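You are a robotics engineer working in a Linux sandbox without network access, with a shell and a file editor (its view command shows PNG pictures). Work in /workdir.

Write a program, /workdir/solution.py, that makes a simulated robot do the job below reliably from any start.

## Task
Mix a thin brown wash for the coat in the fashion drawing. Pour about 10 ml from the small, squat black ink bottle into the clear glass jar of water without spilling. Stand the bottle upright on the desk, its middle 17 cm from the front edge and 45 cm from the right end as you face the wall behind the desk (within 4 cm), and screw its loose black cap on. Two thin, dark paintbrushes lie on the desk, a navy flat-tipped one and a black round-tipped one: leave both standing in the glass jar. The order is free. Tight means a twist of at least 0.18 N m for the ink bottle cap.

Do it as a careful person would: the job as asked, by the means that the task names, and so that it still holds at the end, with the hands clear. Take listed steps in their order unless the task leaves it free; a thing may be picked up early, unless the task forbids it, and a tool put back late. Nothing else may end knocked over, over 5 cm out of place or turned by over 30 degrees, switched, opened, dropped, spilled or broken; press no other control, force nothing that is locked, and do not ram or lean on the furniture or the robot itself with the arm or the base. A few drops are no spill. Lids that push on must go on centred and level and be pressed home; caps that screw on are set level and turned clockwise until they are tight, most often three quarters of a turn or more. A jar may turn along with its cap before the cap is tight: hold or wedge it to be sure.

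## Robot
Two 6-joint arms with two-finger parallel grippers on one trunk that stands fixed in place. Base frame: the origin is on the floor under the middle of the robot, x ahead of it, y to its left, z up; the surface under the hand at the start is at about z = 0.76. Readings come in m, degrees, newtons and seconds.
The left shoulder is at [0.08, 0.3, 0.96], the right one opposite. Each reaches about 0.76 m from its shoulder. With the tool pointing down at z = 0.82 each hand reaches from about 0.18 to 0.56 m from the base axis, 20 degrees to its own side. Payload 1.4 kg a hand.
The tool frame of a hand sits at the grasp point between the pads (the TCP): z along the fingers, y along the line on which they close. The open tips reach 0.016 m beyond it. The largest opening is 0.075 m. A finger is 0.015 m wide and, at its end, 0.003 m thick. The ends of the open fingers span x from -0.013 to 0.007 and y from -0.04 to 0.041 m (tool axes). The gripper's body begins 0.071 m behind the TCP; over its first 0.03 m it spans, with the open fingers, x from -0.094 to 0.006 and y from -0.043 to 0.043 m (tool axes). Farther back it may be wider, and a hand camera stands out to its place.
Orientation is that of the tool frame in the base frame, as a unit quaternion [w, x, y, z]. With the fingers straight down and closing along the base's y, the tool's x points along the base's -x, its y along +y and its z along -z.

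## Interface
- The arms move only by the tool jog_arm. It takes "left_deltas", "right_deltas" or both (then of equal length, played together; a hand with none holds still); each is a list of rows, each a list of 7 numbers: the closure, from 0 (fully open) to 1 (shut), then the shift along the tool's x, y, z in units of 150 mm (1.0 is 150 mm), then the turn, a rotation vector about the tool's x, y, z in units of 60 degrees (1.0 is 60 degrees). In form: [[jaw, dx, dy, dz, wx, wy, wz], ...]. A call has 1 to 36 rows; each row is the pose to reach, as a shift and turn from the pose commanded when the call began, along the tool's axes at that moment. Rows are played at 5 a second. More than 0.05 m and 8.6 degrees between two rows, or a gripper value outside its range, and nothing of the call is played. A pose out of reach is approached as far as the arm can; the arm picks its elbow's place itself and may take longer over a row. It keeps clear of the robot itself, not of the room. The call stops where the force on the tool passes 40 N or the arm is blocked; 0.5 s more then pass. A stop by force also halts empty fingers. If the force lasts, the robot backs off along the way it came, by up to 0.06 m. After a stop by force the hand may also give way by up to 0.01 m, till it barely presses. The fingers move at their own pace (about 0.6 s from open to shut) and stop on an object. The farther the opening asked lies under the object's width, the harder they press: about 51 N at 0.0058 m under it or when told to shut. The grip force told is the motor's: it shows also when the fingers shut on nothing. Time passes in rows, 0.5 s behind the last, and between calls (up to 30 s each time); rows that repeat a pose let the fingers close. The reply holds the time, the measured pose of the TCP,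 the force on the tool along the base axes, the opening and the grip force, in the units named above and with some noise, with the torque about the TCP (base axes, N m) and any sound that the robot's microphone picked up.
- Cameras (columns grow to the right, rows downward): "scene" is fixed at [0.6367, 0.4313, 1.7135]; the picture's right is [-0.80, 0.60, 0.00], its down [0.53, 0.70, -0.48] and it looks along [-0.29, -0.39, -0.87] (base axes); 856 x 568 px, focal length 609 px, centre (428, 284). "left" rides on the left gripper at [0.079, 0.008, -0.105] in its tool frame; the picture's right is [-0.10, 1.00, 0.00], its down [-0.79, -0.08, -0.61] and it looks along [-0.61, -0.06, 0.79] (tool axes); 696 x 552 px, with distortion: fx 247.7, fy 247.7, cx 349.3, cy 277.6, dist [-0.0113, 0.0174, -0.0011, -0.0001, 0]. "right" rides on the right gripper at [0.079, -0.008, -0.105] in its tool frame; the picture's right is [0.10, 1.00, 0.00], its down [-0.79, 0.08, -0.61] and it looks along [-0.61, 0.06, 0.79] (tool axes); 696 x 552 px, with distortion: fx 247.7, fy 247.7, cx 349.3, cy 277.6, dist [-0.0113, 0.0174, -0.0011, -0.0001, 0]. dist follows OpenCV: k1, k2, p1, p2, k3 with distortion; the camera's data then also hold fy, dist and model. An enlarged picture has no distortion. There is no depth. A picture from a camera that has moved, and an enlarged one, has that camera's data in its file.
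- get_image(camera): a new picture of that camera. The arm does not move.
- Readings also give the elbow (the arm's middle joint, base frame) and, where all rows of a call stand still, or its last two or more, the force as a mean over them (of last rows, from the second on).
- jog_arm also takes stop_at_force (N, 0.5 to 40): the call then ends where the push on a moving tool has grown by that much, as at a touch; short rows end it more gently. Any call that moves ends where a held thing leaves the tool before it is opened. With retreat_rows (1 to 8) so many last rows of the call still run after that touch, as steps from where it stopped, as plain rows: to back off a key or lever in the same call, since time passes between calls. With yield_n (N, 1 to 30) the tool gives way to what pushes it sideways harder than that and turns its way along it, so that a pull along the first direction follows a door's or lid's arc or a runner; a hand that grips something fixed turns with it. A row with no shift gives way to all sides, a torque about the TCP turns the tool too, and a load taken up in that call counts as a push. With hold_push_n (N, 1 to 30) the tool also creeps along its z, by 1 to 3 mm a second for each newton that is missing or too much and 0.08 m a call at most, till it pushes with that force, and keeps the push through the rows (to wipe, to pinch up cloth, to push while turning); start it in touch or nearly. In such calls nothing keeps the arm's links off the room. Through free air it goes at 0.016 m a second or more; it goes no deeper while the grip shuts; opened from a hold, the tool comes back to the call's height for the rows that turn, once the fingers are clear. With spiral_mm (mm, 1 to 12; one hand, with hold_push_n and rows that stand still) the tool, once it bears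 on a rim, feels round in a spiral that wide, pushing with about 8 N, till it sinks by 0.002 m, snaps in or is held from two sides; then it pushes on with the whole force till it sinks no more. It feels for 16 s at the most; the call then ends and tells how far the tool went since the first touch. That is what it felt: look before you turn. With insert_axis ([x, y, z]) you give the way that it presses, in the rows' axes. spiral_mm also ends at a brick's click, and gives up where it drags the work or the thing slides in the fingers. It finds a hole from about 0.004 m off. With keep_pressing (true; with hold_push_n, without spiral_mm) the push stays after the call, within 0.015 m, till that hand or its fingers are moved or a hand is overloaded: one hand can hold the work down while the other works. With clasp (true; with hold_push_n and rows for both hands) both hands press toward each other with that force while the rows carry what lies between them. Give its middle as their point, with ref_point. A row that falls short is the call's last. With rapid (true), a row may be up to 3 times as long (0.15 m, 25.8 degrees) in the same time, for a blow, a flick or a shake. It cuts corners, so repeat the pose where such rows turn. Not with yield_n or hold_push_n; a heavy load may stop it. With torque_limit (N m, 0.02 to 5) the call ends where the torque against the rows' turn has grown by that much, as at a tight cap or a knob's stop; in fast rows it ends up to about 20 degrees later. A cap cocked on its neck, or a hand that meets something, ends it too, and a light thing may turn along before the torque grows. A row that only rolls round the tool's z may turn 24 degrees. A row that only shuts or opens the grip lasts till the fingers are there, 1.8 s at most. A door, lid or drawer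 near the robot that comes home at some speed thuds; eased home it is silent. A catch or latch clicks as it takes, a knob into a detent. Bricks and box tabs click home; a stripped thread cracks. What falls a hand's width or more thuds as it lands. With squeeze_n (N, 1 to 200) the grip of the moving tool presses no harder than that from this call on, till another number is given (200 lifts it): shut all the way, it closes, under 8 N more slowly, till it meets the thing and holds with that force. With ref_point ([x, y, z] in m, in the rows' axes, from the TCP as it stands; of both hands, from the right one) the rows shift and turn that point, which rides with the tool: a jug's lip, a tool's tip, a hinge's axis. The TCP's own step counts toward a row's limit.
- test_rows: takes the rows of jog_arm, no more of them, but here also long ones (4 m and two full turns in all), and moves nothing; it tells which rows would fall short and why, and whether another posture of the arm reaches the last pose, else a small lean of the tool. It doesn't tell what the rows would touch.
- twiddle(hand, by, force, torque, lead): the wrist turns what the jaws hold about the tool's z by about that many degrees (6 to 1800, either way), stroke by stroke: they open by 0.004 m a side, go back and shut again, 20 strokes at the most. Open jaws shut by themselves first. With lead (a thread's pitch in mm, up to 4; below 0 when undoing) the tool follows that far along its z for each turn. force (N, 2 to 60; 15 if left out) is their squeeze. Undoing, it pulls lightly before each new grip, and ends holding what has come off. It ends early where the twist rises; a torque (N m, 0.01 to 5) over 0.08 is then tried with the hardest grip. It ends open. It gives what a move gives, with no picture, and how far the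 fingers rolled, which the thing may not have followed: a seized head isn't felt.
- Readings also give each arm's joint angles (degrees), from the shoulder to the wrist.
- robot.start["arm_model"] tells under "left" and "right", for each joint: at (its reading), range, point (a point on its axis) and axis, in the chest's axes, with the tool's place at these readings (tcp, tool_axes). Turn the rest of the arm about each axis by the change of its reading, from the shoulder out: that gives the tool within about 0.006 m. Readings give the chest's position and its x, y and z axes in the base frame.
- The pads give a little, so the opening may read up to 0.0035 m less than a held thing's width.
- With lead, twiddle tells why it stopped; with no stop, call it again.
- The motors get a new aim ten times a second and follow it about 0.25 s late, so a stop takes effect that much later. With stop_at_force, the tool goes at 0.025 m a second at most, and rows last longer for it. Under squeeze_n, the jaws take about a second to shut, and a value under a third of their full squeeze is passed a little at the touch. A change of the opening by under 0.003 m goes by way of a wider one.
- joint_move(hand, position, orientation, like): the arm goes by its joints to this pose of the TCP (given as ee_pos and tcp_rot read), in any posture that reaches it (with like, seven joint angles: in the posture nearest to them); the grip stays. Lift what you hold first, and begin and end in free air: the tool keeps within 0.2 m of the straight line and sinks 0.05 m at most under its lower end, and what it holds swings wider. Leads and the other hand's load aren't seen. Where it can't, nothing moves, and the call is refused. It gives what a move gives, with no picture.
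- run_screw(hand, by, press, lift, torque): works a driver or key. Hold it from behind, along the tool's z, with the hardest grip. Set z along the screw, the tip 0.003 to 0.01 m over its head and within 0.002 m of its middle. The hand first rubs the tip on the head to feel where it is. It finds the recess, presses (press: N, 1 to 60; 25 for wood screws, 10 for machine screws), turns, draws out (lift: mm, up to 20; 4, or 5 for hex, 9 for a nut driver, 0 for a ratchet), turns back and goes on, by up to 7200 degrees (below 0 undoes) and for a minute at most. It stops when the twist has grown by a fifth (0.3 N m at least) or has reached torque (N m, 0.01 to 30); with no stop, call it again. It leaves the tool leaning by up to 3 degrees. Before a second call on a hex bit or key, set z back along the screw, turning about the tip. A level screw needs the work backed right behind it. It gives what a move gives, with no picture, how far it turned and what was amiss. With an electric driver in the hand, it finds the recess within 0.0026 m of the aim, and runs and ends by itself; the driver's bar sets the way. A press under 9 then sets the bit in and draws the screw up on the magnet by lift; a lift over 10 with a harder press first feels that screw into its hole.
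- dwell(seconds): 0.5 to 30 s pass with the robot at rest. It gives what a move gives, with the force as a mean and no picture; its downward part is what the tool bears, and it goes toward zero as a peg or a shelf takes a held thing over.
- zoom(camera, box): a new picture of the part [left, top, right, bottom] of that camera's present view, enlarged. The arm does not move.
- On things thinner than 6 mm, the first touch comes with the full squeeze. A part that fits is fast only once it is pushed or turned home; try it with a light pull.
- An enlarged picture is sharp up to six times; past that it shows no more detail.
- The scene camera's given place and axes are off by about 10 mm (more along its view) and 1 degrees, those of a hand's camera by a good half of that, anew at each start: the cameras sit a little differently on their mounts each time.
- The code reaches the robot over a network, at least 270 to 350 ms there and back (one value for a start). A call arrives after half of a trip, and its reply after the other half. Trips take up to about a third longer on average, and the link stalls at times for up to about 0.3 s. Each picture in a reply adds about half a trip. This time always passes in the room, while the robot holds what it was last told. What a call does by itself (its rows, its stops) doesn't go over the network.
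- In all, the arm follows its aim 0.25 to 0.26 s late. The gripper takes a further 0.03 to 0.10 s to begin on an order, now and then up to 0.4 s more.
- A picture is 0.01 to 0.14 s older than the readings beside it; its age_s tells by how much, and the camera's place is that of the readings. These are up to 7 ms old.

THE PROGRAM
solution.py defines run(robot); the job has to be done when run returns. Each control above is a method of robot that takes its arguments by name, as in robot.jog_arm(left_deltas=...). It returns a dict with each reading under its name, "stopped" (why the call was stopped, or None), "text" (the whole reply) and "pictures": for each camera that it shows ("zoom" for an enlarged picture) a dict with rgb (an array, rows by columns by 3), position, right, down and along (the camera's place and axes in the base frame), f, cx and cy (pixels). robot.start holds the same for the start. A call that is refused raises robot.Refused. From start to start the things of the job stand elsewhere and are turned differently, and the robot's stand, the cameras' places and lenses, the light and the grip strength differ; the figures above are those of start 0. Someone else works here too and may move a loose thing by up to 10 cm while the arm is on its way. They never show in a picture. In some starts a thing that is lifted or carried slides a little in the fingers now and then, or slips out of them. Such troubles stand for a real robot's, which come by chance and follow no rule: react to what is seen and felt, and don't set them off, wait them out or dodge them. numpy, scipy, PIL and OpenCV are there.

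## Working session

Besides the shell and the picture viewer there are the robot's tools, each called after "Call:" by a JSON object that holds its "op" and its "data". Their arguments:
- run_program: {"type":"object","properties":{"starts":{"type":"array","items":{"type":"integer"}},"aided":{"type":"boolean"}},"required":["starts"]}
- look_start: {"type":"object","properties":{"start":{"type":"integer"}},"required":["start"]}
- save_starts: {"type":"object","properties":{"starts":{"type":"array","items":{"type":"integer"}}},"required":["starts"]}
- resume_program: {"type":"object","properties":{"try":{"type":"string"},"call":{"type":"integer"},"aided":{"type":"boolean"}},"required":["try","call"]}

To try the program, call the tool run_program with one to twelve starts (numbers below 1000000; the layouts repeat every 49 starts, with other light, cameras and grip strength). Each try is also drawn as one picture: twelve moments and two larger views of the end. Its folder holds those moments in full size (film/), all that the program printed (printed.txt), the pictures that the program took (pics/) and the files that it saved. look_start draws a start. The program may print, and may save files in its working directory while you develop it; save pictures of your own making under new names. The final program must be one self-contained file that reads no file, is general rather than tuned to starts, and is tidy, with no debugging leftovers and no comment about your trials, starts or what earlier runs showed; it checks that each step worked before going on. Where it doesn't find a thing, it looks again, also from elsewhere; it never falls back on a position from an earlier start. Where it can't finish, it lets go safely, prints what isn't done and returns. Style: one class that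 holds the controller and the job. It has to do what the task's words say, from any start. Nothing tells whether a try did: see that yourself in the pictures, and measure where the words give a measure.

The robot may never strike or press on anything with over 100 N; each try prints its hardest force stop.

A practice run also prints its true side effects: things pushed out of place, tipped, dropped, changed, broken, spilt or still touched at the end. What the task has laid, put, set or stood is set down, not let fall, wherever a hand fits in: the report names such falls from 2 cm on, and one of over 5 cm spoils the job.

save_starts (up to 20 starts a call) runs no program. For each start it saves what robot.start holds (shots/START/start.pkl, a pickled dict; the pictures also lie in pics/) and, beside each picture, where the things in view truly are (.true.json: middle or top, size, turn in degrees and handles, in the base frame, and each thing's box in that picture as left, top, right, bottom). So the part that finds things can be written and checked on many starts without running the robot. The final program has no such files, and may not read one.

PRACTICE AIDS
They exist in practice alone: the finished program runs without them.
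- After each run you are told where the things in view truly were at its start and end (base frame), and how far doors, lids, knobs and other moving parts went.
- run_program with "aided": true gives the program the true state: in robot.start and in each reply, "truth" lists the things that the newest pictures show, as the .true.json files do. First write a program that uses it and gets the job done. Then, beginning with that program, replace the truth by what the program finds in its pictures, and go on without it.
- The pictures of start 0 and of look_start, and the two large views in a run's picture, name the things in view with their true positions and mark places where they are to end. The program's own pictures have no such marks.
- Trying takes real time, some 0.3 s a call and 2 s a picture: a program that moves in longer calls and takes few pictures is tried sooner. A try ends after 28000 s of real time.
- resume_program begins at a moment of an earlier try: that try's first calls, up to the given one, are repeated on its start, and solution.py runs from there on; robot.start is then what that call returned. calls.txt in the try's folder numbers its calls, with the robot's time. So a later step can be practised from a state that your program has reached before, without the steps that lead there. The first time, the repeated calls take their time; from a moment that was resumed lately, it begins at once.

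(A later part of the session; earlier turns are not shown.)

```bash
cd /workdir && ls -la . src dev && wc -l src/* && cat src/10_head.py src/20_geom.py
```

```text
.:
total 104
drwxr-xr-x 10 agent agent  4096 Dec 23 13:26 .
drwxr-xr-x 22 root  root   4096 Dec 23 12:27 ..
drwxr-xr-x  2 agent agent  4096 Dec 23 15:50 __pycache__
drwxr-xr-x  2 agent agent  4096 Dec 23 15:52 dev
drwxr-xr-x  2 agent agent  4096 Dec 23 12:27 pics
drwxr-xr-x 27 agent agent  4096 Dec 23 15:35 runs
drwxr-xr-x 54 agent agent  4096 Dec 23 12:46 shots
-rw-r--r--  1 agent agent 62592 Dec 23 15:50 solution.py
drwxr-xr-x  2 agent agent  4096 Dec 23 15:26 src
drwxr-xr-x  3 agent agent  4096 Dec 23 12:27 start0
drwxr-xr-x  2 agent agent  4096 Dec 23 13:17 view

dev:
total 204
drwxr-xr-x  2 agent agent  4096 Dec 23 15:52 .
drwxr-xr-x 10 agent agent  4096 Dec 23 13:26 ..
-rwxr-xr-x  1 agent agent   159 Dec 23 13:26 build.sh
-rw-r--r--  1 agent agent 62591 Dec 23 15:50 core.py
-rw-r--r--  1 agent agent  4339 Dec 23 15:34 devbase.py
-rw-r--r--  1 agent agent   685 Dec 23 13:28 e1.py
-rw-r--r--  1 agent agent  2967 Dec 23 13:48 e2.py
-rw-r--r--  1 agent agent  2209 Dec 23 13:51 e3.py
-rw-r--r--  1 agent agent  2405 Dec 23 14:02 e4.py
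-rw-r--r--  1 agent agent  4129 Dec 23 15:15 e5.py
-rw-r--r--  1 agent agent  2045 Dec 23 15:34 e6.py
-rw-r--r--  1 agent agent     1 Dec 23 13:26 empty.py
-rw-r--r--  1 agent agent  2732 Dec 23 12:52 exp2.py
-rw-r--r--  1 agent agent  1550 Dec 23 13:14 exp3.py
-rw-r--r--  1 agent agent  2050 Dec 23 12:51 kin.py
-rw-r--r--  1 agent agent  2039 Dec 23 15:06 ld.py
-rwxr-xr-x  1 agent agent    89 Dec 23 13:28 mk.sh
-rw-r--r--  1 agent agent   894 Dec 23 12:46 mont.py
-rwxr-xr-x  1 agent agent    79 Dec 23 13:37 py
-rw-r--r--  1 agent agent  3508 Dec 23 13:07 reg.py
-rw-r--r--  1 agent agent   614 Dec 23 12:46 summ.py
-rw-r--r--  1 agent agent  1174 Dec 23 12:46 summ2.py
-rw-r--r--  1 agent agent   908 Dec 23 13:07 t.py
-rw-r--r--  1 agent agent  1109 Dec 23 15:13 t10.py
-rw-r--r--  1 agent agent  1595 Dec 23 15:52 t11.py
-rw-r--r--  1 agent agent  1393 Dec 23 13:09 t2.py
-rw-r--r--  1 agent agent  2630 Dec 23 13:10 t3.py
-rw-r--r--  1 agent agent  1668 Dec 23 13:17 t4.py
-rw-r--r--  1 agent agent  1288 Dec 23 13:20 t5.py
-rw-r--r--  1 agent agent  2344 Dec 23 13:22 t6.py
-rw-r--r--  1 agent agent   338 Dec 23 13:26 t7.py
-rw-r--r--  1 agent agent  1110 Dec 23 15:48 t8.py
-rw-r--r--  1 agent agent   491 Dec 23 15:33 t9.py
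-rw-r--r--  1 agent agent   952 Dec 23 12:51 util.py

src:
total 96
drwxr-xr-x  2 agent agent  4096 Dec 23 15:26 .
drwxr-xr-x 10 agent agent  4096 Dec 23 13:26 ..
-rw-r--r--  1 agent agent  3874 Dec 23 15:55 10_head.py
-rw-r--r--  1 agent agent  7738 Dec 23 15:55 20_geom.py
-rw-r--r--  1 agent agent  9591 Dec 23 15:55 30_vision.py
-rw-r--r--  1 agent agent  1922 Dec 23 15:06 40_find.py
-rw-r--r--  1 agent agent 13812 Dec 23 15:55 42_things.py
-rw-r--r--  1 agent agent 16231 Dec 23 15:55 50_control.py
-rw-r--r--  1 agent agent 10963 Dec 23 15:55 60_survey.py
-rw-r--r--  1 agent agent 14846 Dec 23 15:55 70_handle.py
   62 src/10_head.py
  206 src/20_geom.py
  186 src/30_vision.py
   38 src/40_find.py
  235 src/42_things.py
  299 src/50_control.py
  212 src/60_survey.py
  278 src/70_handle.py
 1516 total
"""Mix an ink wash: pour the ink, cap the bottle and stand it at its place, stand two brushes in the jar.

The arms' readings are off by degrees, so the job begins with a survey: the hand cameras are located against
the grain of the desk as the scene camera sees it, which calibrates all cameras and both arms in one frame.
Lengths are in metres, angles in degrees, poses are 4 x 4 matrices in the base frame.
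"""
from types import SimpleNamespace

import cv2
import numpy as np
from scipy import ndimage
from scipy.optimize import least_squares
from scipy.spatial.distance import cdist
from scipy.spatial.transform import Rotation

EX, EY, EZ = np.eye(3)
DESK = 0.76

# The robot.
SIDE = {'left': 1, 'right': -1}
OTHER = {'left': 'right', 'right': 'left'}
LINKS = (((0.02, 0, 0), EY), ((0, 0, 0.264), EY), ((-0.06, 0, 0.245), EY), ((0, 0, 0.074), EX), ((0, 0, 0.1663), EZ))
JOINT_AXES = (2, 1, 1, 1, 0, 2)
TCP_OFFSET = 0.044
LIMITS = np.array([[-120, 120], [-88, 118], [20, 175], [-88, 88], [-88, 88], [-118, 118]], float)
FRICTION = np.array([0.15, 0.6, 0.43, 0.32, 0.28, 0.3])      # how far a joint rests short of its aim
STIFFNESS = np.radians([80, 80, 80, 10, 10, 10])             # N m per degree
SAG = np.array([0, 0.07, 0.05, 0.5, 0.3, 0])                 # unread bending per N m of gravity
PLAY = np.array([0, 0.05, 0.0, 0.12, 0.04, 0])               # unread play that gravity takes up
MASSES = ((1, (0, 0, 0.13), 1.2), (2, (-0.05, 0, 0.125), 0.8), (3, (0, 0, 0.05), 0.4), (4, (0, 0, 0.03), 0.35),
          (5, (0, 0, -0.09), 0.6))
OPEN = 0.075
TIP = 0.016
FINGER_TIPS = np.array([[0.006, -0.039, 0.0155], [0.006, 0.039, 0.0155]])
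# Usual errors of an arm: joint zeros, turn and shift of its camera, turn and shift of its foot (degrees, mm).
ERROR_MEAN = np.r_[0, -0.1, -0.2, np.zeros(10), -0.9, 0, 0, 0, -2.5]
ERROR_SPREAD = np.r_[0.35, 0.35, 0.55, 2.8, 2, 2, 0.5, 0.5, 0.5, 5, 5, 9, 0.2, 0.3, 0.2, 12, 2, 3]
SLACK = 0.14                                                 # unread play of the first joint

# The room: boxes in the desk's frame that the arms keep out of (lamps, tall things at the back, wall, trolley).
KEEP_OUT = (((0.24, 0.1, 1.215), (2, 0.53, 3)), ((0.24, 1.5, 1.1), (2, 3, 3)), ((0.52, -2, 0), (2, 3, DESK + 0.11)),
            ((0.64, -2, 0), (2, 3, 3)), ((0.1, -2, 0), (2, -0.03, DESK + 0.12)))

# The things. Turned shapes are (radius, height) from the bottom up; the bottle's is its black part above the label.
BOTTLE = np.array([(0, 24), (22.7, 24), (22.7, 27), (21.5, 30), (18.5, 33.5), (14, 36.3), (10.5, 37.5), (10.5, 48),
                   (0, 48)]) / 1000
CAP = np.array([(0, 0), (12.6, 0), (13.3, 0.7), (13.3, 12), (0, 12)]) / 1000
JAR_RADIUS, JAR_HEIGHT, JAR_MOUTH, JAR_FLOOR, WATER_RADIUS = 0.04, 0.108, 0.031, 0.007, 0.0375
# From the tip of the bristles: where the ferrule begins, where the dark handle begins and ends, the whole length.
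BRUSHES = {'black brush': (0.012, 0.043, 0.16, 0.16), 'navy brush': (0.01, 0.045, 0.192, 0.201)}
BRUSH_RADIUS = 0.0023
BOTTLE_HEIGHT, CAPPED_HEIGHT, LIP = 0.048, 0.05, np.array([0.0095, 0, 0.048])
POSTS = {'jar': (0.042, DESK + 0.11), 'bottle': (0.024, DESK + 0.051), 'cap': (0.014, DESK + 0.012)}
# Balls (place along the thing's axis, radius) that cover a thing in the hand.
COVERS = {'bottle': np.array([(0.022, 0.032)]), 'cap': np.array([(0.006, 0.015)]),
          **{name: np.c_[np.linspace(0, sizes[3], 15), np.full(15, 0.004)] for name, sizes in BRUSHES.items()}}
HIGH_FLOOR, LOW_FLOOR = DESK + 0.13, DESK + 0.008    # how low the arms go before and after the things are known

# The job.
GOAL = np.array([0.17, 0.45, DESK])                  # the bottle's place in the desk's frame
POUR_TILT = 90.5                                     # at which about 10 ml have left the bottle
TIGHT = 0.4                                          # N m as read, with the wrist's friction in it


# ---------------------------------------------------------------- geometry

def unit(v):
    v = np.asarray(v, float)
    return v / np.linalg.norm(v, axis=-1, keepdims=True)


def rot(axis, angle):
    """Rotation matrices about one axis, for any array of angles."""
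    k = np.cross(np.eye(3), unit(axis))
    a = np.radians(np.asarray(angle, float))[..., None, None]
    return np.eye(3) + np.sin(a) * k + (1 - np.cos(a)) * (k @ k)


def turn_of(R):
    return np.degrees(Rotation.from_matrix(R).as_rotvec())


def turned(vector):
    return Rotation.from_rotvec(np.radians(vector)).as_matrix()


def pose(R=np.eye(3), p=np.zeros(3)):
    R, p = np.asarray(R, float), np.asarray(p, float)
    T = np.zeros(np.broadcast_shapes(R.shape[:-2], p.shape[:-1]) + (4, 4))
    T[..., :3, :3], T[..., :3, 3], T[..., 3, 3] = R, p, 1
    return T


def inv(T):
    Rt = np.swapaxes(T[..., :3, :3], -1, -2)
    return pose(Rt, -(Rt @ T[..., :3, 3:])[..., 0])


def apply(T, points):
    """Carries a point, or rows of points, by one pose or by many."""
    points = np.asarray(points, float)
    if points.ndim == 1:
        return T[..., :3, :3] @ points + T[..., :3, 3]
    return points @ np.swapaxes(T[..., :3, :3], -1, -2) + T[..., None, :3, 3]


def shifted(T, step):
    return pose(p=step) @ T


def pivot(R, point):
    return pose(p=point) @ pose(R) @ pose(p=-np.asarray(point, float))


def between(A, B, n):
    """n + 1 poses from A to B, on a straight line."""
    t = np.linspace(0, 1, n + 1)[:, None]
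    return pose(turned(t * turn_of(B[:3, :3] @ A[:3, :3].T)) @ A[:3, :3], A[:3, 3] + t * (B[:3, 3] - A[:3, 3]))


def leaning(heading, lean):
    """Tool axes with the fingers down, closing level, and leaning toward a heading, the camera behind them."""
    return rot(EZ, heading) @ rot(EY, 180 - np.asarray(lean, float))


def heading_of(v):
    return np.degrees(np.arctan2(v[..., 1], v[..., 0]))


def wrap(angle):
    return (angle + 180) % 360 - 180


def grid(*axes):
    return [a.ravel() for a in np.meshgrid(*axes, indexing='ij')]


def on_desk(xy, height=0.0):
    xy = np.asarray(xy, float)[..., :2]
    return np.concatenate([xy, np.full(xy.shape[:-1] + (1,), DESK + height)], -1)


# ---------------------------------------------------------------- the arms

def shoulder(hand):
    return np.array([0.06, 0.3 * SIDE[hand], 0.96])


def chain(hand, q):
    """The frames of the six joints and of the TCP."""
    q = np.asarray(q, float)
    frames = [pose(rot(EZ, q[..., 0]), shoulder(hand))]
    for j, (offset, axis) in enumerate(LINKS):
        frames.append(frames[-1] @ pose(rot(axis, q[..., j + 1]), offset))
    return frames + [frames[-1] @ pose(p=TCP_OFFSET * EX)]


def forward(hand, q):
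    return chain(hand, q)[-1]


def inverse(hand, T):
    """Joint angles, elbow up, for poses of the TCP; NaN where the arm is too short."""
    R = T[..., :3, :3]
    w = T[..., :3, 3] - TCP_OFFSET * R[..., 0] - LINKS[4][0][2] * R[..., 2] - shoulder(hand)
    q1 = heading_of(w)
    L = rot(EZ, -q1) @ R
    q5 = -np.degrees(np.arcsin(np.clip(L[..., 1, 2], -1, 1)))
    pitch = np.arctan2(L[..., 0, 2], L[..., 2, 2])
    q6 = heading_of((rot(EX, -q5) @ rot(EY, -np.degrees(pitch)) @ L)[..., 0])
    r = np.hypot(w[..., 0], w[..., 1]) - LINKS[0][0][0] - LINKS[3][0][2] * np.sin(pitch)
    h = w[..., 2] - LINKS[3][0][2] * np.cos(pitch)
    a, b = LINKS[1][0][2], np.linalg.norm(LINKS[2][0])
    c = (r * r + h * h - a * a - b * b) / (2 * a * b)
    bend = np.arccos(np.where(np.abs(c) <= 1, c, np.nan))
    q2 = np.degrees(np.arctan2(r, h) - np.arctan2(b * np.sin(bend), a + b * c))
    q3 = np.degrees(bend + np.arctan2(-LINKS[2][0][0], LINKS[2][0][2]))
    return np.stack([q1, q2, q3, wrap(np.degrees(pitch) - q2 - q3), q5, q6], -1)


def joint_room(q):
    """Degrees left to the nearest joint end."""
    return np.nan_to_num(np.minimum(q - LIMITS[:, 0], LIMITS[:, 1] - q).min(-1), nan=-99)


def sag(hand, q):
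    """The bending under the arm's own weight that the joint readings miss."""
    frames = chain(hand, q)
    torque = np.zeros(np.shape(q))
    for link, centre, mass in MASSES:
        point = apply(frames[link], centre)
        for j in range(1, link + 1):
            moment = np.cross(point - frames[j][..., :3, 3], -9.81 * mass * EZ)
            torque[..., j] += (moment * frames[j][..., :3, JOINT_AXES[j]]).sum(-1)
    return SAG * torque + PLAY * np.tanh(torque / 0.02)


def bending(hand, q):
    """How far each joint must be led for the TCP to press down with one newton."""
    frames = chain(hand, q)
    return np.stack([(np.cross(frames[-1][..., :3, 3] - frame[..., :3, 3], -EZ) * frame[..., :3, axis]).sum(-1)
                     for frame, axis in zip(frames, JOINT_AXES)], -1) / STIFFNESS


def camera_mount(hand):
    along = unit([-0.6096, -0.0597 * SIDE[hand], 0.7905])
    right = np.array([-0.0975 * SIDE[hand], 0.9952, 0])
    right = unit(right - along * (along @ right))
    return pose(np.c_[right, np.cross(along, right), along], (0.0793, 0.0078 * SIDE[hand], -0.105))


def finger_points(opening):
    """Points all over the two wedge-shaped fingers, in the tool frame."""
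    points = []
    for z in (0.016, 0.009, 0.0, -0.01, -0.024, -0.038, -0.054):
        back = np.interp(z, (-0.054, -0.038, 0.016), (-0.096, -0.058, -0.007))
        thick = np.interp(z, (-0.052, -0.01, 0.016), (0.027, 0.0065, 0.003))
        for x in np.linspace(back, 0.006, 2 + int((0.006 - back) / 0.016)):
            points += [(x, s * (opening / 2 + t), z) for s in (-1, 1) for t in (0, thick)]
    return np.array(points)


def hand_balls(hand, opening):
    """The hand as balls (x, y, z, radius) in the tool frame: fingers, body, motor and camera."""
    fingers = finger_points(opening)
    balls = [(x, y, -0.077, 0.013) for x in np.linspace(-0.088, -0.003, 5) for y in np.linspace(-0.034, 0.034, 4)]
    balls += [(x, s * (opening / 2 + 0.02), -0.063, 0.01) for x in np.linspace(-0.09, 0, 5) for s in (-1, 1)]
    balls += [(-0.044, 0, z, 0.032) for z in (-0.11, -0.135, -0.16)] + [(-0.084, 0, -0.098, 0.018)]
    balls += [(x, 0.004 * SIDE[hand], -0.124, 0.009) for x in np.linspace(-0.005, 0.065, 6)]
    balls += [(0.0865, (0.008 + y) * SIDE[hand], -0.123, 0.0165) for y in (-0.005, 0.005)]
    return np.r_[np.c_[fingers, np.zeros(len(fingers))], balls]


ARM_BALLS = ((4, (-0.035, 0, 0), 0.04), (4, (-0.072, 0, 0), 0.04), (3, (0, 0, 0), 0.05), (3, (0, 0, 0.035), 0.045),
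             (2, (-0.06, 0, 0.19), 0.04), (2, (-0.06, 0, 0.14), 0.04), (2, (-0.06, 0, 0.09), 0.042),
             (2, (-0.05, 0, 0.04), 0.05), (2, (0, 0, 0), 0.055))


def post_distance(points, centre, radius, top):
    """Distance to an upright cylinder that stands on the desk."""
    out = np.hypot(points[..., 0] - centre[0], points[..., 1] - centre[1]) - radius
    up = points[..., 2] - top
    return np.hypot(np.maximum(out, 0), np.maximum(up, 0)) + np.minimum(np.maximum(out, up), 0)


def box_distance(points, low, high):
    d = np.maximum(np.asarray(low) - points, points - np.asarray(high))
    return np.linalg.norm(np.maximum(d, 0), axis=-1) + np.minimum(d.max(-1), 0)


def pinches(point, R):
    """Tool poses with these axes that put the fingers' lowest corners on either side of a point."""
    corner = np.clip(-4 * R[..., 2, :1], -1, 1) * 0.006 * EX + TIP * EZ
    return pose(R, point - (R @ corner[..., None])[..., 0])


def backed(T, back, up=0.0):
    """A tool pose drawn back along its fingers, and raised."""
    return shifted(T @ pose(p=-back * EZ), up * EZ)


def around(point, radius):
    return point + radius * np.r_[np.eye(3), -np.eye(3)]


def hover(T, more=0.0):
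    """Where a hand waits before it closes in on the desk."""
    return backed(T, 0.04, 0.02 + more)
```

```bash
cd /workdir && cat src/50_control.py src/60_survey.py
```

```text
class InkWash:
    """The controller and the job."""

    def __init__(self, robot):
        self.robot = robot
        self.now = robot.start
        self.errors = {hand: ERROR_MEAN.copy() for hand in SIDE}
        self.aim = {hand: self.joints(hand) for hand in SIDE}
        self.press = {hand: 0.0 for hand in SIDE}
        self.command = dict(self.aim)                        # the aim and the lead for the press together
        self.adrift = {hand: True for hand in SIDE}          # whether the command is only guessed
        self.slack = {hand: 0.0 for hand in SIDE}
        self.jaw = {hand: OPEN for hand in SIDE}
        self.held = {hand: None for hand in SIDE}            # a thing's name and its pose in the tool frame
        self.random = np.random.default_rng(0)
        self.lenses = robot.start['pictures']
        self.scene = make_view(self.lenses['scene']).T
        self.plan = make_plan((0.1, -0.66), (0.88, 0.66), 0.001)
        self.reference = None
        self.fixes = []                                      # hand pictures that were located on the desk
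        self.tips = {}
        self.desk = None
        self.posts = {}                                      # upright obstacles: centre, radius, top
        self.floor = HIGH_FLOOR
        self.where = {}                                      # the poses of the things on the desk
        self.level = None                                    # the height of the water's surface
        self.gaps = None                                     # the distance to clutter, on the grid
        self.done = set()

    # ------------------------------------------------------------ where the arms are

    def call(self, name, **arguments):
        reply = getattr(self.robot, name)(**arguments)
        if 'left_ee_pos' in reply:
            self.now = reply
        return reply

    def joints(self, hand):
        """The joint readings, sharpened with the finer reading of the TCP."""
        j, s = self.now[hand + '_joint angles'], SIDE[hand]
        q = np.array([-s * j[0], j[1], j[3], j[4], -s * (j[5] - 90), -s * j[6]])
        p = forward(hand, q + np.r_[np.zeros((1, 6)), 0.01 * np.eye(6)])[:, :3, 3]
        J = (p[1:] - p[0]).T / 0.01
        return q + J.T @ np.linalg.solve(J @ J.T + 0.003 ** 2 * np.eye(3), self.now[hand + '_ee_pos'] - p[0])

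    def opening(self, hand):
        return self.now[hand + '_opening']

    @staticmethod
    def foot(hand, errors):
        return pose(p=errors[15:] / 1000) @ pivot(turned(errors[12:15]), shoulder(hand))

    def true_chain(self, hand, q, errors=None, slack=None):
        errors = self.errors[hand] if errors is None else errors
        slack = self.slack[hand] if slack is None else slack
        q = q + errors[:6] + sag(hand, q) + np.multiply.outer(slack, np.eye(6)[0])
        foot = self.foot(hand, errors)
        return [foot @ frame for frame in chain(hand, q)]

    def tcp(self, hand):
        return self.true_chain(hand, self.joints(hand))[-1]

    def mount(self, hand, errors=None):
        errors = self.errors[hand] if errors is None else errors
        return camera_mount(hand) @ pose(turned(errors[6:9]), errors[9:12] / 1000)

    def camera(self, hand):
        return self.tcp(hand) @ self.mount(hand)

    def solve(self, hand, T):
        """The joint readings at which the TCP truly is at T."""
        q = inverse(hand, inv(self.foot(hand, self.errors[hand])) @ T)
        return q - self.errors[hand][:6] - sag(hand, q) - self.slack[hand] * np.eye(6)[0]

    # ------------------------------------------------------------ free room

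    def load(self, hand, loaded=True):
        """What a hand carries, as balls in the tool frame."""
        if not (loaded and self.held[hand]):
            return np.zeros((0, 4))
        balls = COVERS[self.held[hand].name]
        return np.c_[apply(self.held[hand].T, balls[:, :1] * EZ), balls[:, 1]]

    def balls(self, hand, q, opening=None, loaded=True):
        """Centres and radii of balls that cover an arm, its hand and its load."""
        frames = self.true_chain(hand, q)
        own = np.r_[self.load(hand, loaded), hand_balls(hand, self.opening(hand) if opening is None else opening)]
        arm = np.stack([apply(frames[link], centre) for link, centre, _ in ARM_BALLS], -2)
        return (np.concatenate([apply(frames[-1], own[:, :3]), arm], -2),
                np.r_[own[:, 3], [radius for _, _, radius in ARM_BALLS]])

    def room(self, hand, q, opening=None, ignore=(), loaded=True, other=None):
        """The least distance from an arm to anything, for each set of joint angles. The 'other' arm and posts
        may be ignored by name, and the 'desk' as far as fingers and load are concerned."""
        q = np.atleast_2d(q)
        result = np.full(len(q), -1.0)
        others, other_radii = self.balls(OTHER[hand], self.joints(OTHER[hand]) if other is None else other, None, loaded)
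        for chunk in np.array_split(np.nonzero(joint_room(q) > 0)[0], 1 + len(q) // 400):
            if not len(chunk):
                continue
            p, radius = self.balls(hand, q[chunk], opening, loaded)
            d = np.minimum(box_distance(p, (-0.11, -0.41, 0.82), (0.125, 0.41, 0.9)) - 0.01,
                           post_distance(p, (0, 0), 0.04, 2.0))
            d = np.minimum(d, post_distance(p, (0, 0), 0.1, 0.9))
            elbow = chain(hand, q[chunk])[2][:, None, :3, 3] - shoulder(hand)
            own = p[:, :-len(ARM_BALLS)] - shoulder(hand)
            share = np.clip((own * elbow).sum(-1) / (elbow * elbow).sum(-1), -0.3, 1)[..., None]
            d[:, :-len(ARM_BALLS)] = np.minimum(d[:, :-len(ARM_BALLS)], np.linalg.norm(own - share * elbow, axis=-1) - 0.065)
            high = ('desk' in ignore) * (len(self.load(hand, loaded)) + len(finger_points(0)))
            d[:, high:] = np.minimum(d[:, high:], p[:, high:, 2] - self.floor)
            if self.desk is not None:
                local = apply(inv(self.desk), p)
                for box in KEEP_OUT:
                    d = np.minimum(d, box_distance(local, *box))
            for name, post in self.posts.items():
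                if name not in ignore:
                    d = np.minimum(d, post_distance(p, *post))
            d = (d - radius).min(-1)
            if 'other' not in ignore:
                close = np.nonzero(box_distance(p, others.min(0), others.max(0)).min(-1) < 0.13)[0]
                for k in close:
                    gaps = cdist(p[k], others) - radius[:, None] - other_radii
                    d[k] = min(d[k], gaps.min() - 0.005)
            result[chunk] = d
        return result

    @staticmethod
    def joint_line(a, b):
        return np.linspace(a, b, 2 + int(np.abs(b - a).max() / 1.5))

    def line(self, hand, A, B):
        steps = max(np.linalg.norm(B[:3, 3] - A[:3, 3]) / 0.005, np.linalg.norm(turn_of(B[:3, :3] @ A[:3, :3].T)) / 2)
        return self.solve(hand, between(A, B, 1 + int(steps)))

    def passable(self, hand, path, margin, ignore=()):
        """Whether a path keeps the margin; near its ends it may come as close as they are."""
        if joint_room(path).min() <= 0 or np.abs(np.diff(path, axis=0)).max() > 12:
            return False
        room = self.room(hand, path, ignore=ignore)
        run = np.r_[0, np.cumsum(np.linalg.norm(np.diff(forward(hand, path)[:, :3, 3], axis=0), axis=1))]
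        need = np.minimum(room[0] + 0.15 * run, room[-1] + 0.15 * (run[-1] - run)) - 0.002
        return bool(np.all(room >= np.minimum(margin, need)))

    def route(self, hand, goal, level=False, margin=0.025):
        """A free path to the goal's joint angles, above the jar's height if it can be. A level one stays low and
        turns the load only about the vertical."""
        begin = self.joints(hand)
        A, B = self.true_chain(hand, begin)[-1], self.true_chain(hand, goal)[-1]

        def join(stops):
            if level:
                poses = self.true_chain(hand, np.array(stops))[-1]
                return np.concatenate([self.line(hand, a, b) for a, b in zip(poses, poses[1:])])
            return np.concatenate([self.joint_line(a, b) for a, b in zip(stops, stops[1:])])

        def raised(T, q, height, inward):
            to_foot = unit((shoulder(hand) - T[:3, 3]) * (1, 1, 0))
            for more in (0, 0.03, 0.06):
                up = self.solve(hand, shifted(T, max(height - T[2, 3], 0) * EZ + (inward + more) * to_foot))
                if joint_room(up) > 1:
                    return up
            return q

        def options():
            low = level or np.linalg.norm(B[:2, 3] - A[:2, 3]) < 0.08
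            for height in DESK + np.array([0, 0.09, 0.13, 0.17, 0.21, 0.25] if low else [0.17, 0.21, 0.25, 0.13, 0.09, 0]):
                for inward in (0, 0.04):
                    yield [raised(A, begin, height, inward), raised(B, goal, height, inward)]
            for _ in range(250):
                height, inward = DESK + self.random.uniform(0.03, 0.24, 2), self.random.uniform(0, 0.08, 2)
                first, last = raised(A, begin, height[0], inward[0]), raised(B, goal, height[1], inward[1])
                if level:
                    middle = between(*self.true_chain(hand, np.array([first, last]))[-1], 2)[1]
                    middle = self.solve(hand, shifted(middle, self.random.normal(0, (0.08, 0.08, 0.03))))
                else:
                    middle = (first + last) / 2 + self.random.normal(0, (15, 15, 15, 25, 20, 30))
                if joint_room(middle) > 0:
                    yield [first, middle, last]

        for need in (margin, margin / 2, margin / 5):
            for stops in options():
                path = join([begin, *stops, goal])
                if self.passable(hand, path, need):
                    return path
        return None

    # ------------------------------------------------------------ moving

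    def send(self, hand, aims, jaws=None, press=None, **options):
        """Plays joint angles as rows. To press down with a force, the soft joints are led on by what it bends them."""
        aims = np.array(aims)
        jaws = np.full(len(aims), self.jaw[hand]) if jaws is None else jaws
        forces = np.linspace(self.press[hand], self.press[hand] if press is None else press, len(aims) + 1)[1:]
        commands = aims + forces[:, None] * bending(hand, aims)
        steps = inv(forward(hand, self.command[hand])) @ forward(hand, commands)
        rows = np.c_[1 - np.clip(jaws, 0, OPEN) / OPEN, steps[:, :3, 3] / 0.15, turn_of(steps[:, :3, :3]) / 60]
        before = self.joints(hand)
        reply = self.call('jog_arm', **{hand + '_deltas': rows.tolist()}, **options)
        self.jaw[hand], self.press[hand], self.aim[hand], self.command[hand] = jaws[-1], forces[-1], aims[-1], commands[-1]
        for step in np.diff(np.r_[before[0], aims[2:-4, 0], self.joints(hand)[0]]):
            self.slack[hand] = float(np.clip(self.slack[hand] - step, -SLACK, SLACK))
        self.adrift[hand] = bool(reply['stopped']) or np.abs(self.lead(hand)).max() > 4 + forces[-1] / 3
        if self.adrift[hand]:
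            self.aim[hand] = self.joints(hand)
        return reply

    def lead(self, hand):
        """How far the joints' aim is ahead of them."""
        return self.aim[hand] - self.joints(hand)

    def anchor(self, hand):
        """Makes the commanded pose known again, by commanding the present one outright."""
        q = self.joints(hand)
        T = forward(hand, q)
        x, y, z, w = Rotation.from_matrix(T[:3, :3]).as_quat()
        try:
            self.call('joint_move', hand=hand, position=T[:3, 3].tolist(), orientation=[w, x, y, z])
        except self.robot.Refused:
            pass
        self.aim[hand], self.command[hand], self.press[hand], self.adrift[hand] = q, q, 0.0, False

    def follow(self, hand, path, speed=1.0, **options):
        """Runs along a path of joint angles, easing in and out and leading each joint by its friction."""
        if self.adrift[hand]:
            self.anchor(hand)
        T = forward(hand, path)
        run = np.maximum(np.linalg.norm(np.diff(T[:, :3, 3], axis=0), axis=1) / 0.032,
                         np.linalg.norm(turn_of(T[1:, :3, :3] @ inv(T[:-1])[:, :3, :3]), axis=1) / 6.5)
        run = np.r_[0, np.cumsum(np.maximum(run, np.abs(np.diff(path, axis=0)).max(1) / 8) + 1e-6)] / speed
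        count = int(np.ceil(run[-1])) + 2
        pace = np.minimum(np.minimum(np.arange(1, count + 1), np.arange(count, 0, -1)) / 2.0, 1)
        marks = np.cumsum(pace) / pace.sum() * run[-1]
        stops = np.stack([np.interp(marks, run, path[:, j]) for j in range(6)], -1)
        lead, last, aims = self.lead(hand), path[0].copy(), []
        for q in stops:
            moved = np.abs(q - last) > 0.08
            way = np.sign(q - last)
            kept = np.clip(lead * way, 0.5 * FRICTION, 1.3 * FRICTION)
            lead = np.where(moved, way * np.where(lead * way > 0, kept, 0.75 * FRICTION), lead)
            last = np.where(moved, q, last)
            aims.append(np.clip(q + lead, LIMITS[:, 0] - 3, LIMITS[:, 1]))
        for part in np.array_split(np.array(aims), 1 + (len(aims) - 1) // 36):
            reply = self.send(hand, part, **options)
            if self.adrift[hand]:
                return reply['stopped'] or 'it fell short'
        return None

    def settle(self, hand, T, tolerance=0.0008, point=np.zeros(3)):
        """Creeps against the joints' friction till a point of the tool is where the pose T has it."""
        for _ in range(7):
            q = self.joints(hand)
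            true = self.true_chain(hand, q + np.r_[np.zeros((1, 6)), 0.01 * np.eye(6)])[-1]
            miss = apply(T, point) - apply(true[0], point)
            twist = turn_of(T[:3, :3] @ true[0, :3, :3].T)
            if np.linalg.norm(miss) < tolerance and np.linalg.norm(twist) < 1000 * tolerance:
                break
            J = np.c_[(apply(true[1:], point) - apply(true[0], point)) * 1000,
                      turn_of(true[1:, :3, :3] @ true[0, :3, :3].T) * 0.7].T / 0.01
            lead = self.lead(hand)
            cost = np.full(6, 0.3)
            for _ in range(3):
                step = np.linalg.solve(J.T @ J + np.diag(cost), J.T @ np.r_[miss * 1000, twist * 0.7])
                cost = np.where(step * lead < 0, np.maximum(cost, 2.5), cost)
            way = np.sign(step)
            lead = np.where(np.abs(step) > 0.04, way * np.maximum(lead * way + 0.03, 0.7 * FRICTION) + step, lead)
            lead = np.clip(lead, -1.5 - 2 * FRICTION, 1.5 + 2 * FRICTION)
            if self.send(hand, [np.clip(q + lead, LIMITS[:, 0] - 3, LIMITS[:, 1])])['stopped']:
                break
        return np.linalg.norm(apply(T, point) - apply(self.tcp(hand), point))

    def travel(self, hand, goal, level=False, speed=1.0, margin=0.025):
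        """Goes through free room to joint angles or to a pose."""
        goal = self.solve(hand, goal) if np.ndim(goal) == 2 else goal
        path = self.route(hand, goal, level, margin) if joint_room(goal) > 0 else None
        if path is None:
            raise RuntimeError(f'the {hand} hand finds no free way')
        stopped = self.follow(hand, path, speed)
        if stopped:
            raise RuntimeError(f'the {hand} hand was stopped: {stopped}')

    def slide(self, hand, T, speed=0.4, tolerance=None, point=np.zeros(3), **options):
        """Goes straight to a pose nearby; tells why it was stopped, if it was."""
        path = self.line(hand, self.tcp(hand), T)
        if np.isnan(path).any():
            goal = self.solve(hand, T)
            if np.isnan(goal).any():
                raise RuntimeError(f'the {hand} hand cannot reach that far')
            path = self.joint_line(self.joints(hand), goal)
        stopped = self.follow(hand, np.clip(path, LIMITS[:, 0] - 3, LIMITS[:, 1]), speed, **options)
        if tolerance and not stopped:
            self.settle(hand, T, tolerance, point)
        return stopped

    def grip(self, hand, opening, force=200, rows=3):
        """Opens or shuts the fingers where they are; gives the opening reached."""
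        self.send(hand, [self.aim[hand]] * rows, np.full(rows, opening), squeeze_n=force)
        return self.opening(hand)

    # ------------------------------------------------------------ looking

    def mask_arms(self, view, hands=SIDE):
        """Marks the pixels that the arms may cover."""
        covered = np.zeros(view.clear.shape, np.uint8)
        for hand in hands:
            centres, radii = self.balls(hand, self.joints(hand))
            depths = (centres - view.T[:3, 3]) @ view.T[:3, 2]
            for uv, radius, depth in zip(project(view, centres), radii, depths):
                if depth > 0.02 and uv[0] > -9000:
                    size = int(view.f * (radius + 0.012) / depth * 1.15)
                    cv2.circle(covered, (int(uv[0]), int(uv[1])), size, 1, -1)
        view.clear &= covered == 0

    def mask_own_hand(self, view, hand):
        """Marks the pixels that the camera's own gripper covers."""
        local = SimpleNamespace(**{**vars(view), 'T': self.mount(hand)})
        fingers = finger_points(self.opening(hand))
        body = np.stack(grid((-0.1, -0.04, 0.008), (-0.07, 0, 0.07), (-0.06, -0.09, -0.105)), -1)
        covered = np.zeros(view.clear.shape, np.uint8)
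        for part in (fingers[fingers[:, 1] < 0], fingers[fingers[:, 1] > 0], body):
            uv = project(local, part) if len(part) else np.zeros((0, 2))
            if np.any(uv[:, 0] > -9000):
                cv2.fillConvexPoly(covered, cv2.convexHull(uv[uv[:, 0] > -9000].astype(np.int32)), 1)
        size = 2 * int(view.f / 90) + 1
        view.clear &= cv2.dilate(covered, np.ones((size, size), np.uint8)) == 0

    def zoom(self, camera, T, points, least):
        """An enlarged picture around points, at least so many pixels of the whole view wide."""
        whole = make_view(self.lenses[camera], T)
        uv = project(whole, np.atleast_2d(points))
        uv = uv[uv[:, 0] > -9000]
        size = np.array(whole.rgb.shape[1::-1])
        if not len(uv):
            return None
        low, high = np.clip(uv.min(0), 0, size), np.clip(uv.max(0), 0, size)
        if np.any(uv.max(0) < 8) or np.any(uv.min(0) > size - 8):
            return None
        half = size / 2 * min(max(((high - low) / size).max(), least / size[0]), 1)
        middle = np.clip((low + high) / 2, half, size - half)
        box = [int(v) for v in np.r_[middle - half, middle + half]]
        view = make_view(self.call('zoom', camera=camera, box=box)['pictures']['zoom'], T)
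        view.hand = camera if camera in SIDE else None
        self.mask_arms(view, [hand for hand in SIDE if hand != camera])
        if view.hand:
            self.mask_own_hand(view, camera)
        return view

    def look(self, hand, fix=True, rough=False):
        """A picture of a hand's camera. Where it shows enough of the desk, it adds to the arm's calibration."""
        picture = self.call('get_image', camera=hand)['pictures'][hand]
        view = make_view(picture, self.camera(hand))
        view.hand, view.q, view.slack = hand, self.joints(hand), self.slack[hand]
        self.mask_arms(view, [OTHER[hand]])
        self.mask_own_hand(view, hand)
        view.match = locate(view, self.plan, self.reference, rough) if fix else None
        if view.match is not None:
            self.fixes.append(view)
            if not rough:
                self.fit_arms()
        return view

    def scene_tiles(self):
        """The desk within reach, as enlarged pictures of the scene camera."""
        tiles = []
        for x, y in zip(*grid((0.3, 0.66), (-0.42, 0.0, 0.42))):
            corners = on_desk(np.stack(grid((x - 0.19, x + 0.19), (y - 0.22, y + 0.22)), -1))
            tiles.append(self.zoom('scene', self.scene, corners, 140))
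        return [tile for tile in tiles if tile is not None]

    def draw_reference(self, tiles):
        total, count = 0, 0
        for tile in tiles:
            tile.T = self.scene
            pattern, mask = grain(tile, self.plan)
            total, count = total + pattern, count + mask
        self.reference = (total / np.maximum(count, 1)).astype(np.float32)

    # ------------------------------------------------------------ calibration

    def arm_misfit(self, hand, errors, views, carry=lambda T: T):
        """How far an arm with these errors is from explaining its pictures, in standard deviations."""
        misfit = [(errors - ERROR_MEAN) / ERROR_SPREAD]
        mount = self.mount(hand, errors)
        if views:
            q, slack = np.array([v.q for v in views]), np.array([v.slack for v in views])
            model = self.true_chain(hand, q, errors, slack)[-1] @ mount
            seen = carry(np.array([v.T for v in views]))
            off = np.c_[turn_of(seen[:, :3, :3] @ inv(model)[:, :3, :3]), (seen - model)[:, :3, 3] * 1000]
            misfit.append((off / np.hypot([v.match.spread for v in views], (0.08,) * 3 + (0.35,) * 3)).ravel())
        if hand in self.tips:
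            tips = apply(inv(mount), FINGER_TIPS)
            misfit.append((tips / tips[:, 2:] - self.tips[hand])[:, :2].ravel() / 0.003)
        return np.concatenate(misfit)

    def fit_arms(self):
        for hand in SIDE:
            views = [view for view in self.fixes if view.hand == hand]
            self.errors[hand] = least_squares(lambda errors: self.arm_misfit(hand, errors, views), self.errors[hand],
                                              loss='soft_l1', f_scale=2, x_scale=ERROR_SPREAD, max_nfev=8).x

    def calibrate(self):
        """Finds the scene camera's true pose and the errors of both arms from the located pictures."""
        seen = [(view.match.points - self.scene[:3, 3]) @ self.scene[:3, :3] for view in self.fixes]

        def refit(tilt):
            scene = nudged(self.scene, np.r_[tilt, 0, 0, 0, 0])
            return scene, [fit_camera(v.T, v.match.directions, hit(scene, s)) for v, s in zip(self.fixes, seen)]

        tilt = least_squares(lambda t: np.concatenate([fit[1] for fit in refit(t - 1)[1]] + [(t - 1) * 0.3]),
                             np.ones(2), loss='soft_l1', f_scale=0.4, diff_step=0.02, max_nfev=8).x - 1
        self.scene, fits = refit(tilt)
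        for view, fit in zip(self.fixes, fits):
            view.T = fit[0]
        centre = on_desk(self.scene[:3, 3])

        def carried(x, T):
            R = rot(EZ, x[2])
            return pose(R @ T[..., :3, :3],
                        centre + (1 + x[3] / 1000) * (T[..., :3, 3] - centre) @ R.T + np.r_[x[:2], 0] / 1000)

        def misfit(x):
            return np.concatenate([x[:4] / (12, 12, 1.2, 20)] + [
                self.arm_misfit(hand, errors, [v for v in self.fixes if v.hand == hand], lambda T: carried(x, T))
                for hand, errors in zip(SIDE, np.split(x[4:], 2))])

        x = least_squares(misfit, np.r_[np.zeros(4), ERROR_MEAN, ERROR_MEAN], max_nfev=15).x
        x = least_squares(misfit, x, loss='soft_l1', f_scale=2, max_nfev=15).x
        self.errors = dict(zip(SIDE, np.split(x[4:], 2)))
        self.scene = carried(x, self.scene)
        for view in self.fixes:
            view.T = carried(x, view.T)

    def park(self, hand):
        """Draws an arm back to its own side, out of the cameras' way."""
        parked = np.array([SIDE[hand] * 58, -5, 112, 38, 0, 0.0])
        if np.abs(self.joints(hand) - parked).max() > 3:
            self.jaw[hand] = self.jaw[hand] if self.held[hand] else OPEN
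            self.travel(hand, parked)

    def survey_postures(self, hand, count):
        """Varied postures from which a hand's camera sees much of the desk's grain."""
        n = 2500
        place = np.c_[self.random.uniform((0.22, -0.6), (0.68, 0.6), (n, 2)), self.random.uniform(0.92, 1.0, n)]
        heading = heading_of(place - shoulder(hand)) + self.random.uniform(-90, 90, n)
        R = leaning(heading, self.random.uniform(0, 60, n)) @ rot(EZ, self.random.uniform(-180, 180, n))
        q = self.solve(hand, pose(R, place))
        q = q[(joint_room(q) > 6) & (q[:, 2] > 48) & (q[:, 2] < 140) & (q[:, 1] > -30)]
        q = q[self.room(hand, q) > 0.03]
        known = ndimage.uniform_filter((self.reference != 0).astype(np.float32), 31)
        through = np.c_[np.stack(grid(np.linspace(-1.1, 1.1, 9), np.linspace(-1.0, -0.15, 5)), -1), np.ones(45)]
        share = []
        for T in self.true_chain(hand, q)[-1] @ self.mount(hand):
            points = hit(T, through)
            near = ((through @ T[:3, :3].T)[:, 2] < 0) & (np.linalg.norm(points - T[:3, 3], axis=1) < 0.5)
            share.append(np.mean(near * sample(known, cells(self.plan, points))))
        share = np.array(share)
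        if not len(q):
            return []
        q = q[share >= min(0.45, np.sort(share)[::-1][:40][-1])]
        scale = np.array([18, 18, 25, 25, 18, 55])
        chosen = [np.argmin(np.linalg.norm((q - np.median(q, 0)) / scale, axis=1))]
        while len(chosen) < min(count, len(q)):
            chosen.append(np.argmax(cdist(q / scale, q[chosen] / scale).min(1)))
        left, order = list(q[chosen]), [self.joints(hand)]
        while left:
            order.append(left.pop(int(np.argmin([np.abs(p - order[-1]).max() for p in left]))))
        return order[1:]

    def tour(self, hand, count, rough=False):
        """Pictures of a hand's camera from all over the desk."""
        views = []
        for q in self.survey_postures(hand, count):
            path = self.route(hand, q)
            if path is not None and not self.follow(hand, path):
                self.call('dwell', seconds=0.5)
                views.append(self.look(hand, rough=rough))
        return views

    def survey(self):
        """Finds the desk, calibrates the cameras and the arms, and gives the pictures taken."""
        first = make_view(self.lenses['scene'])
        self.desk = find_desk([first])[0]
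        for hand in SIDE:
            self.anchor(hand)
            self.slide(hand, shifted(self.tcp(hand), 0.035 * EZ), speed=0.6)
            self.park(hand)
        whole = make_view(self.call('get_image', camera='scene')['pictures']['scene'], self.scene)
        self.desk = find_desk([first, whole])[0]
        tiles = self.scene_tiles()
        self.draw_reference(tiles)
        views = []
        for hand in SIDE:
            for count in (7, 6):
                views += self.tour(hand, count, rough=True)
                if sum(view.hand == hand for view in self.fixes) >= 5:
                    break
            else:
                raise RuntimeError(f'the {hand} camera does not recognise the desk')
            self.tips[hand] = finger_tips([view for view in self.fixes if view.hand == hand], hand)
            self.park(hand)
        self.calibrate()
        self.draw_reference(tiles)
        whole.T = self.scene
        views = tiles + [view for view in views if view.match is not None]
        self.desk, complete = find_desk([whole] + views)
        for hand in ('right', 'left'):
            if not complete:
                self.desk, complete = find_desk([whole] + views + self.tour(hand, 8))
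                self.park(hand)
        return views
```

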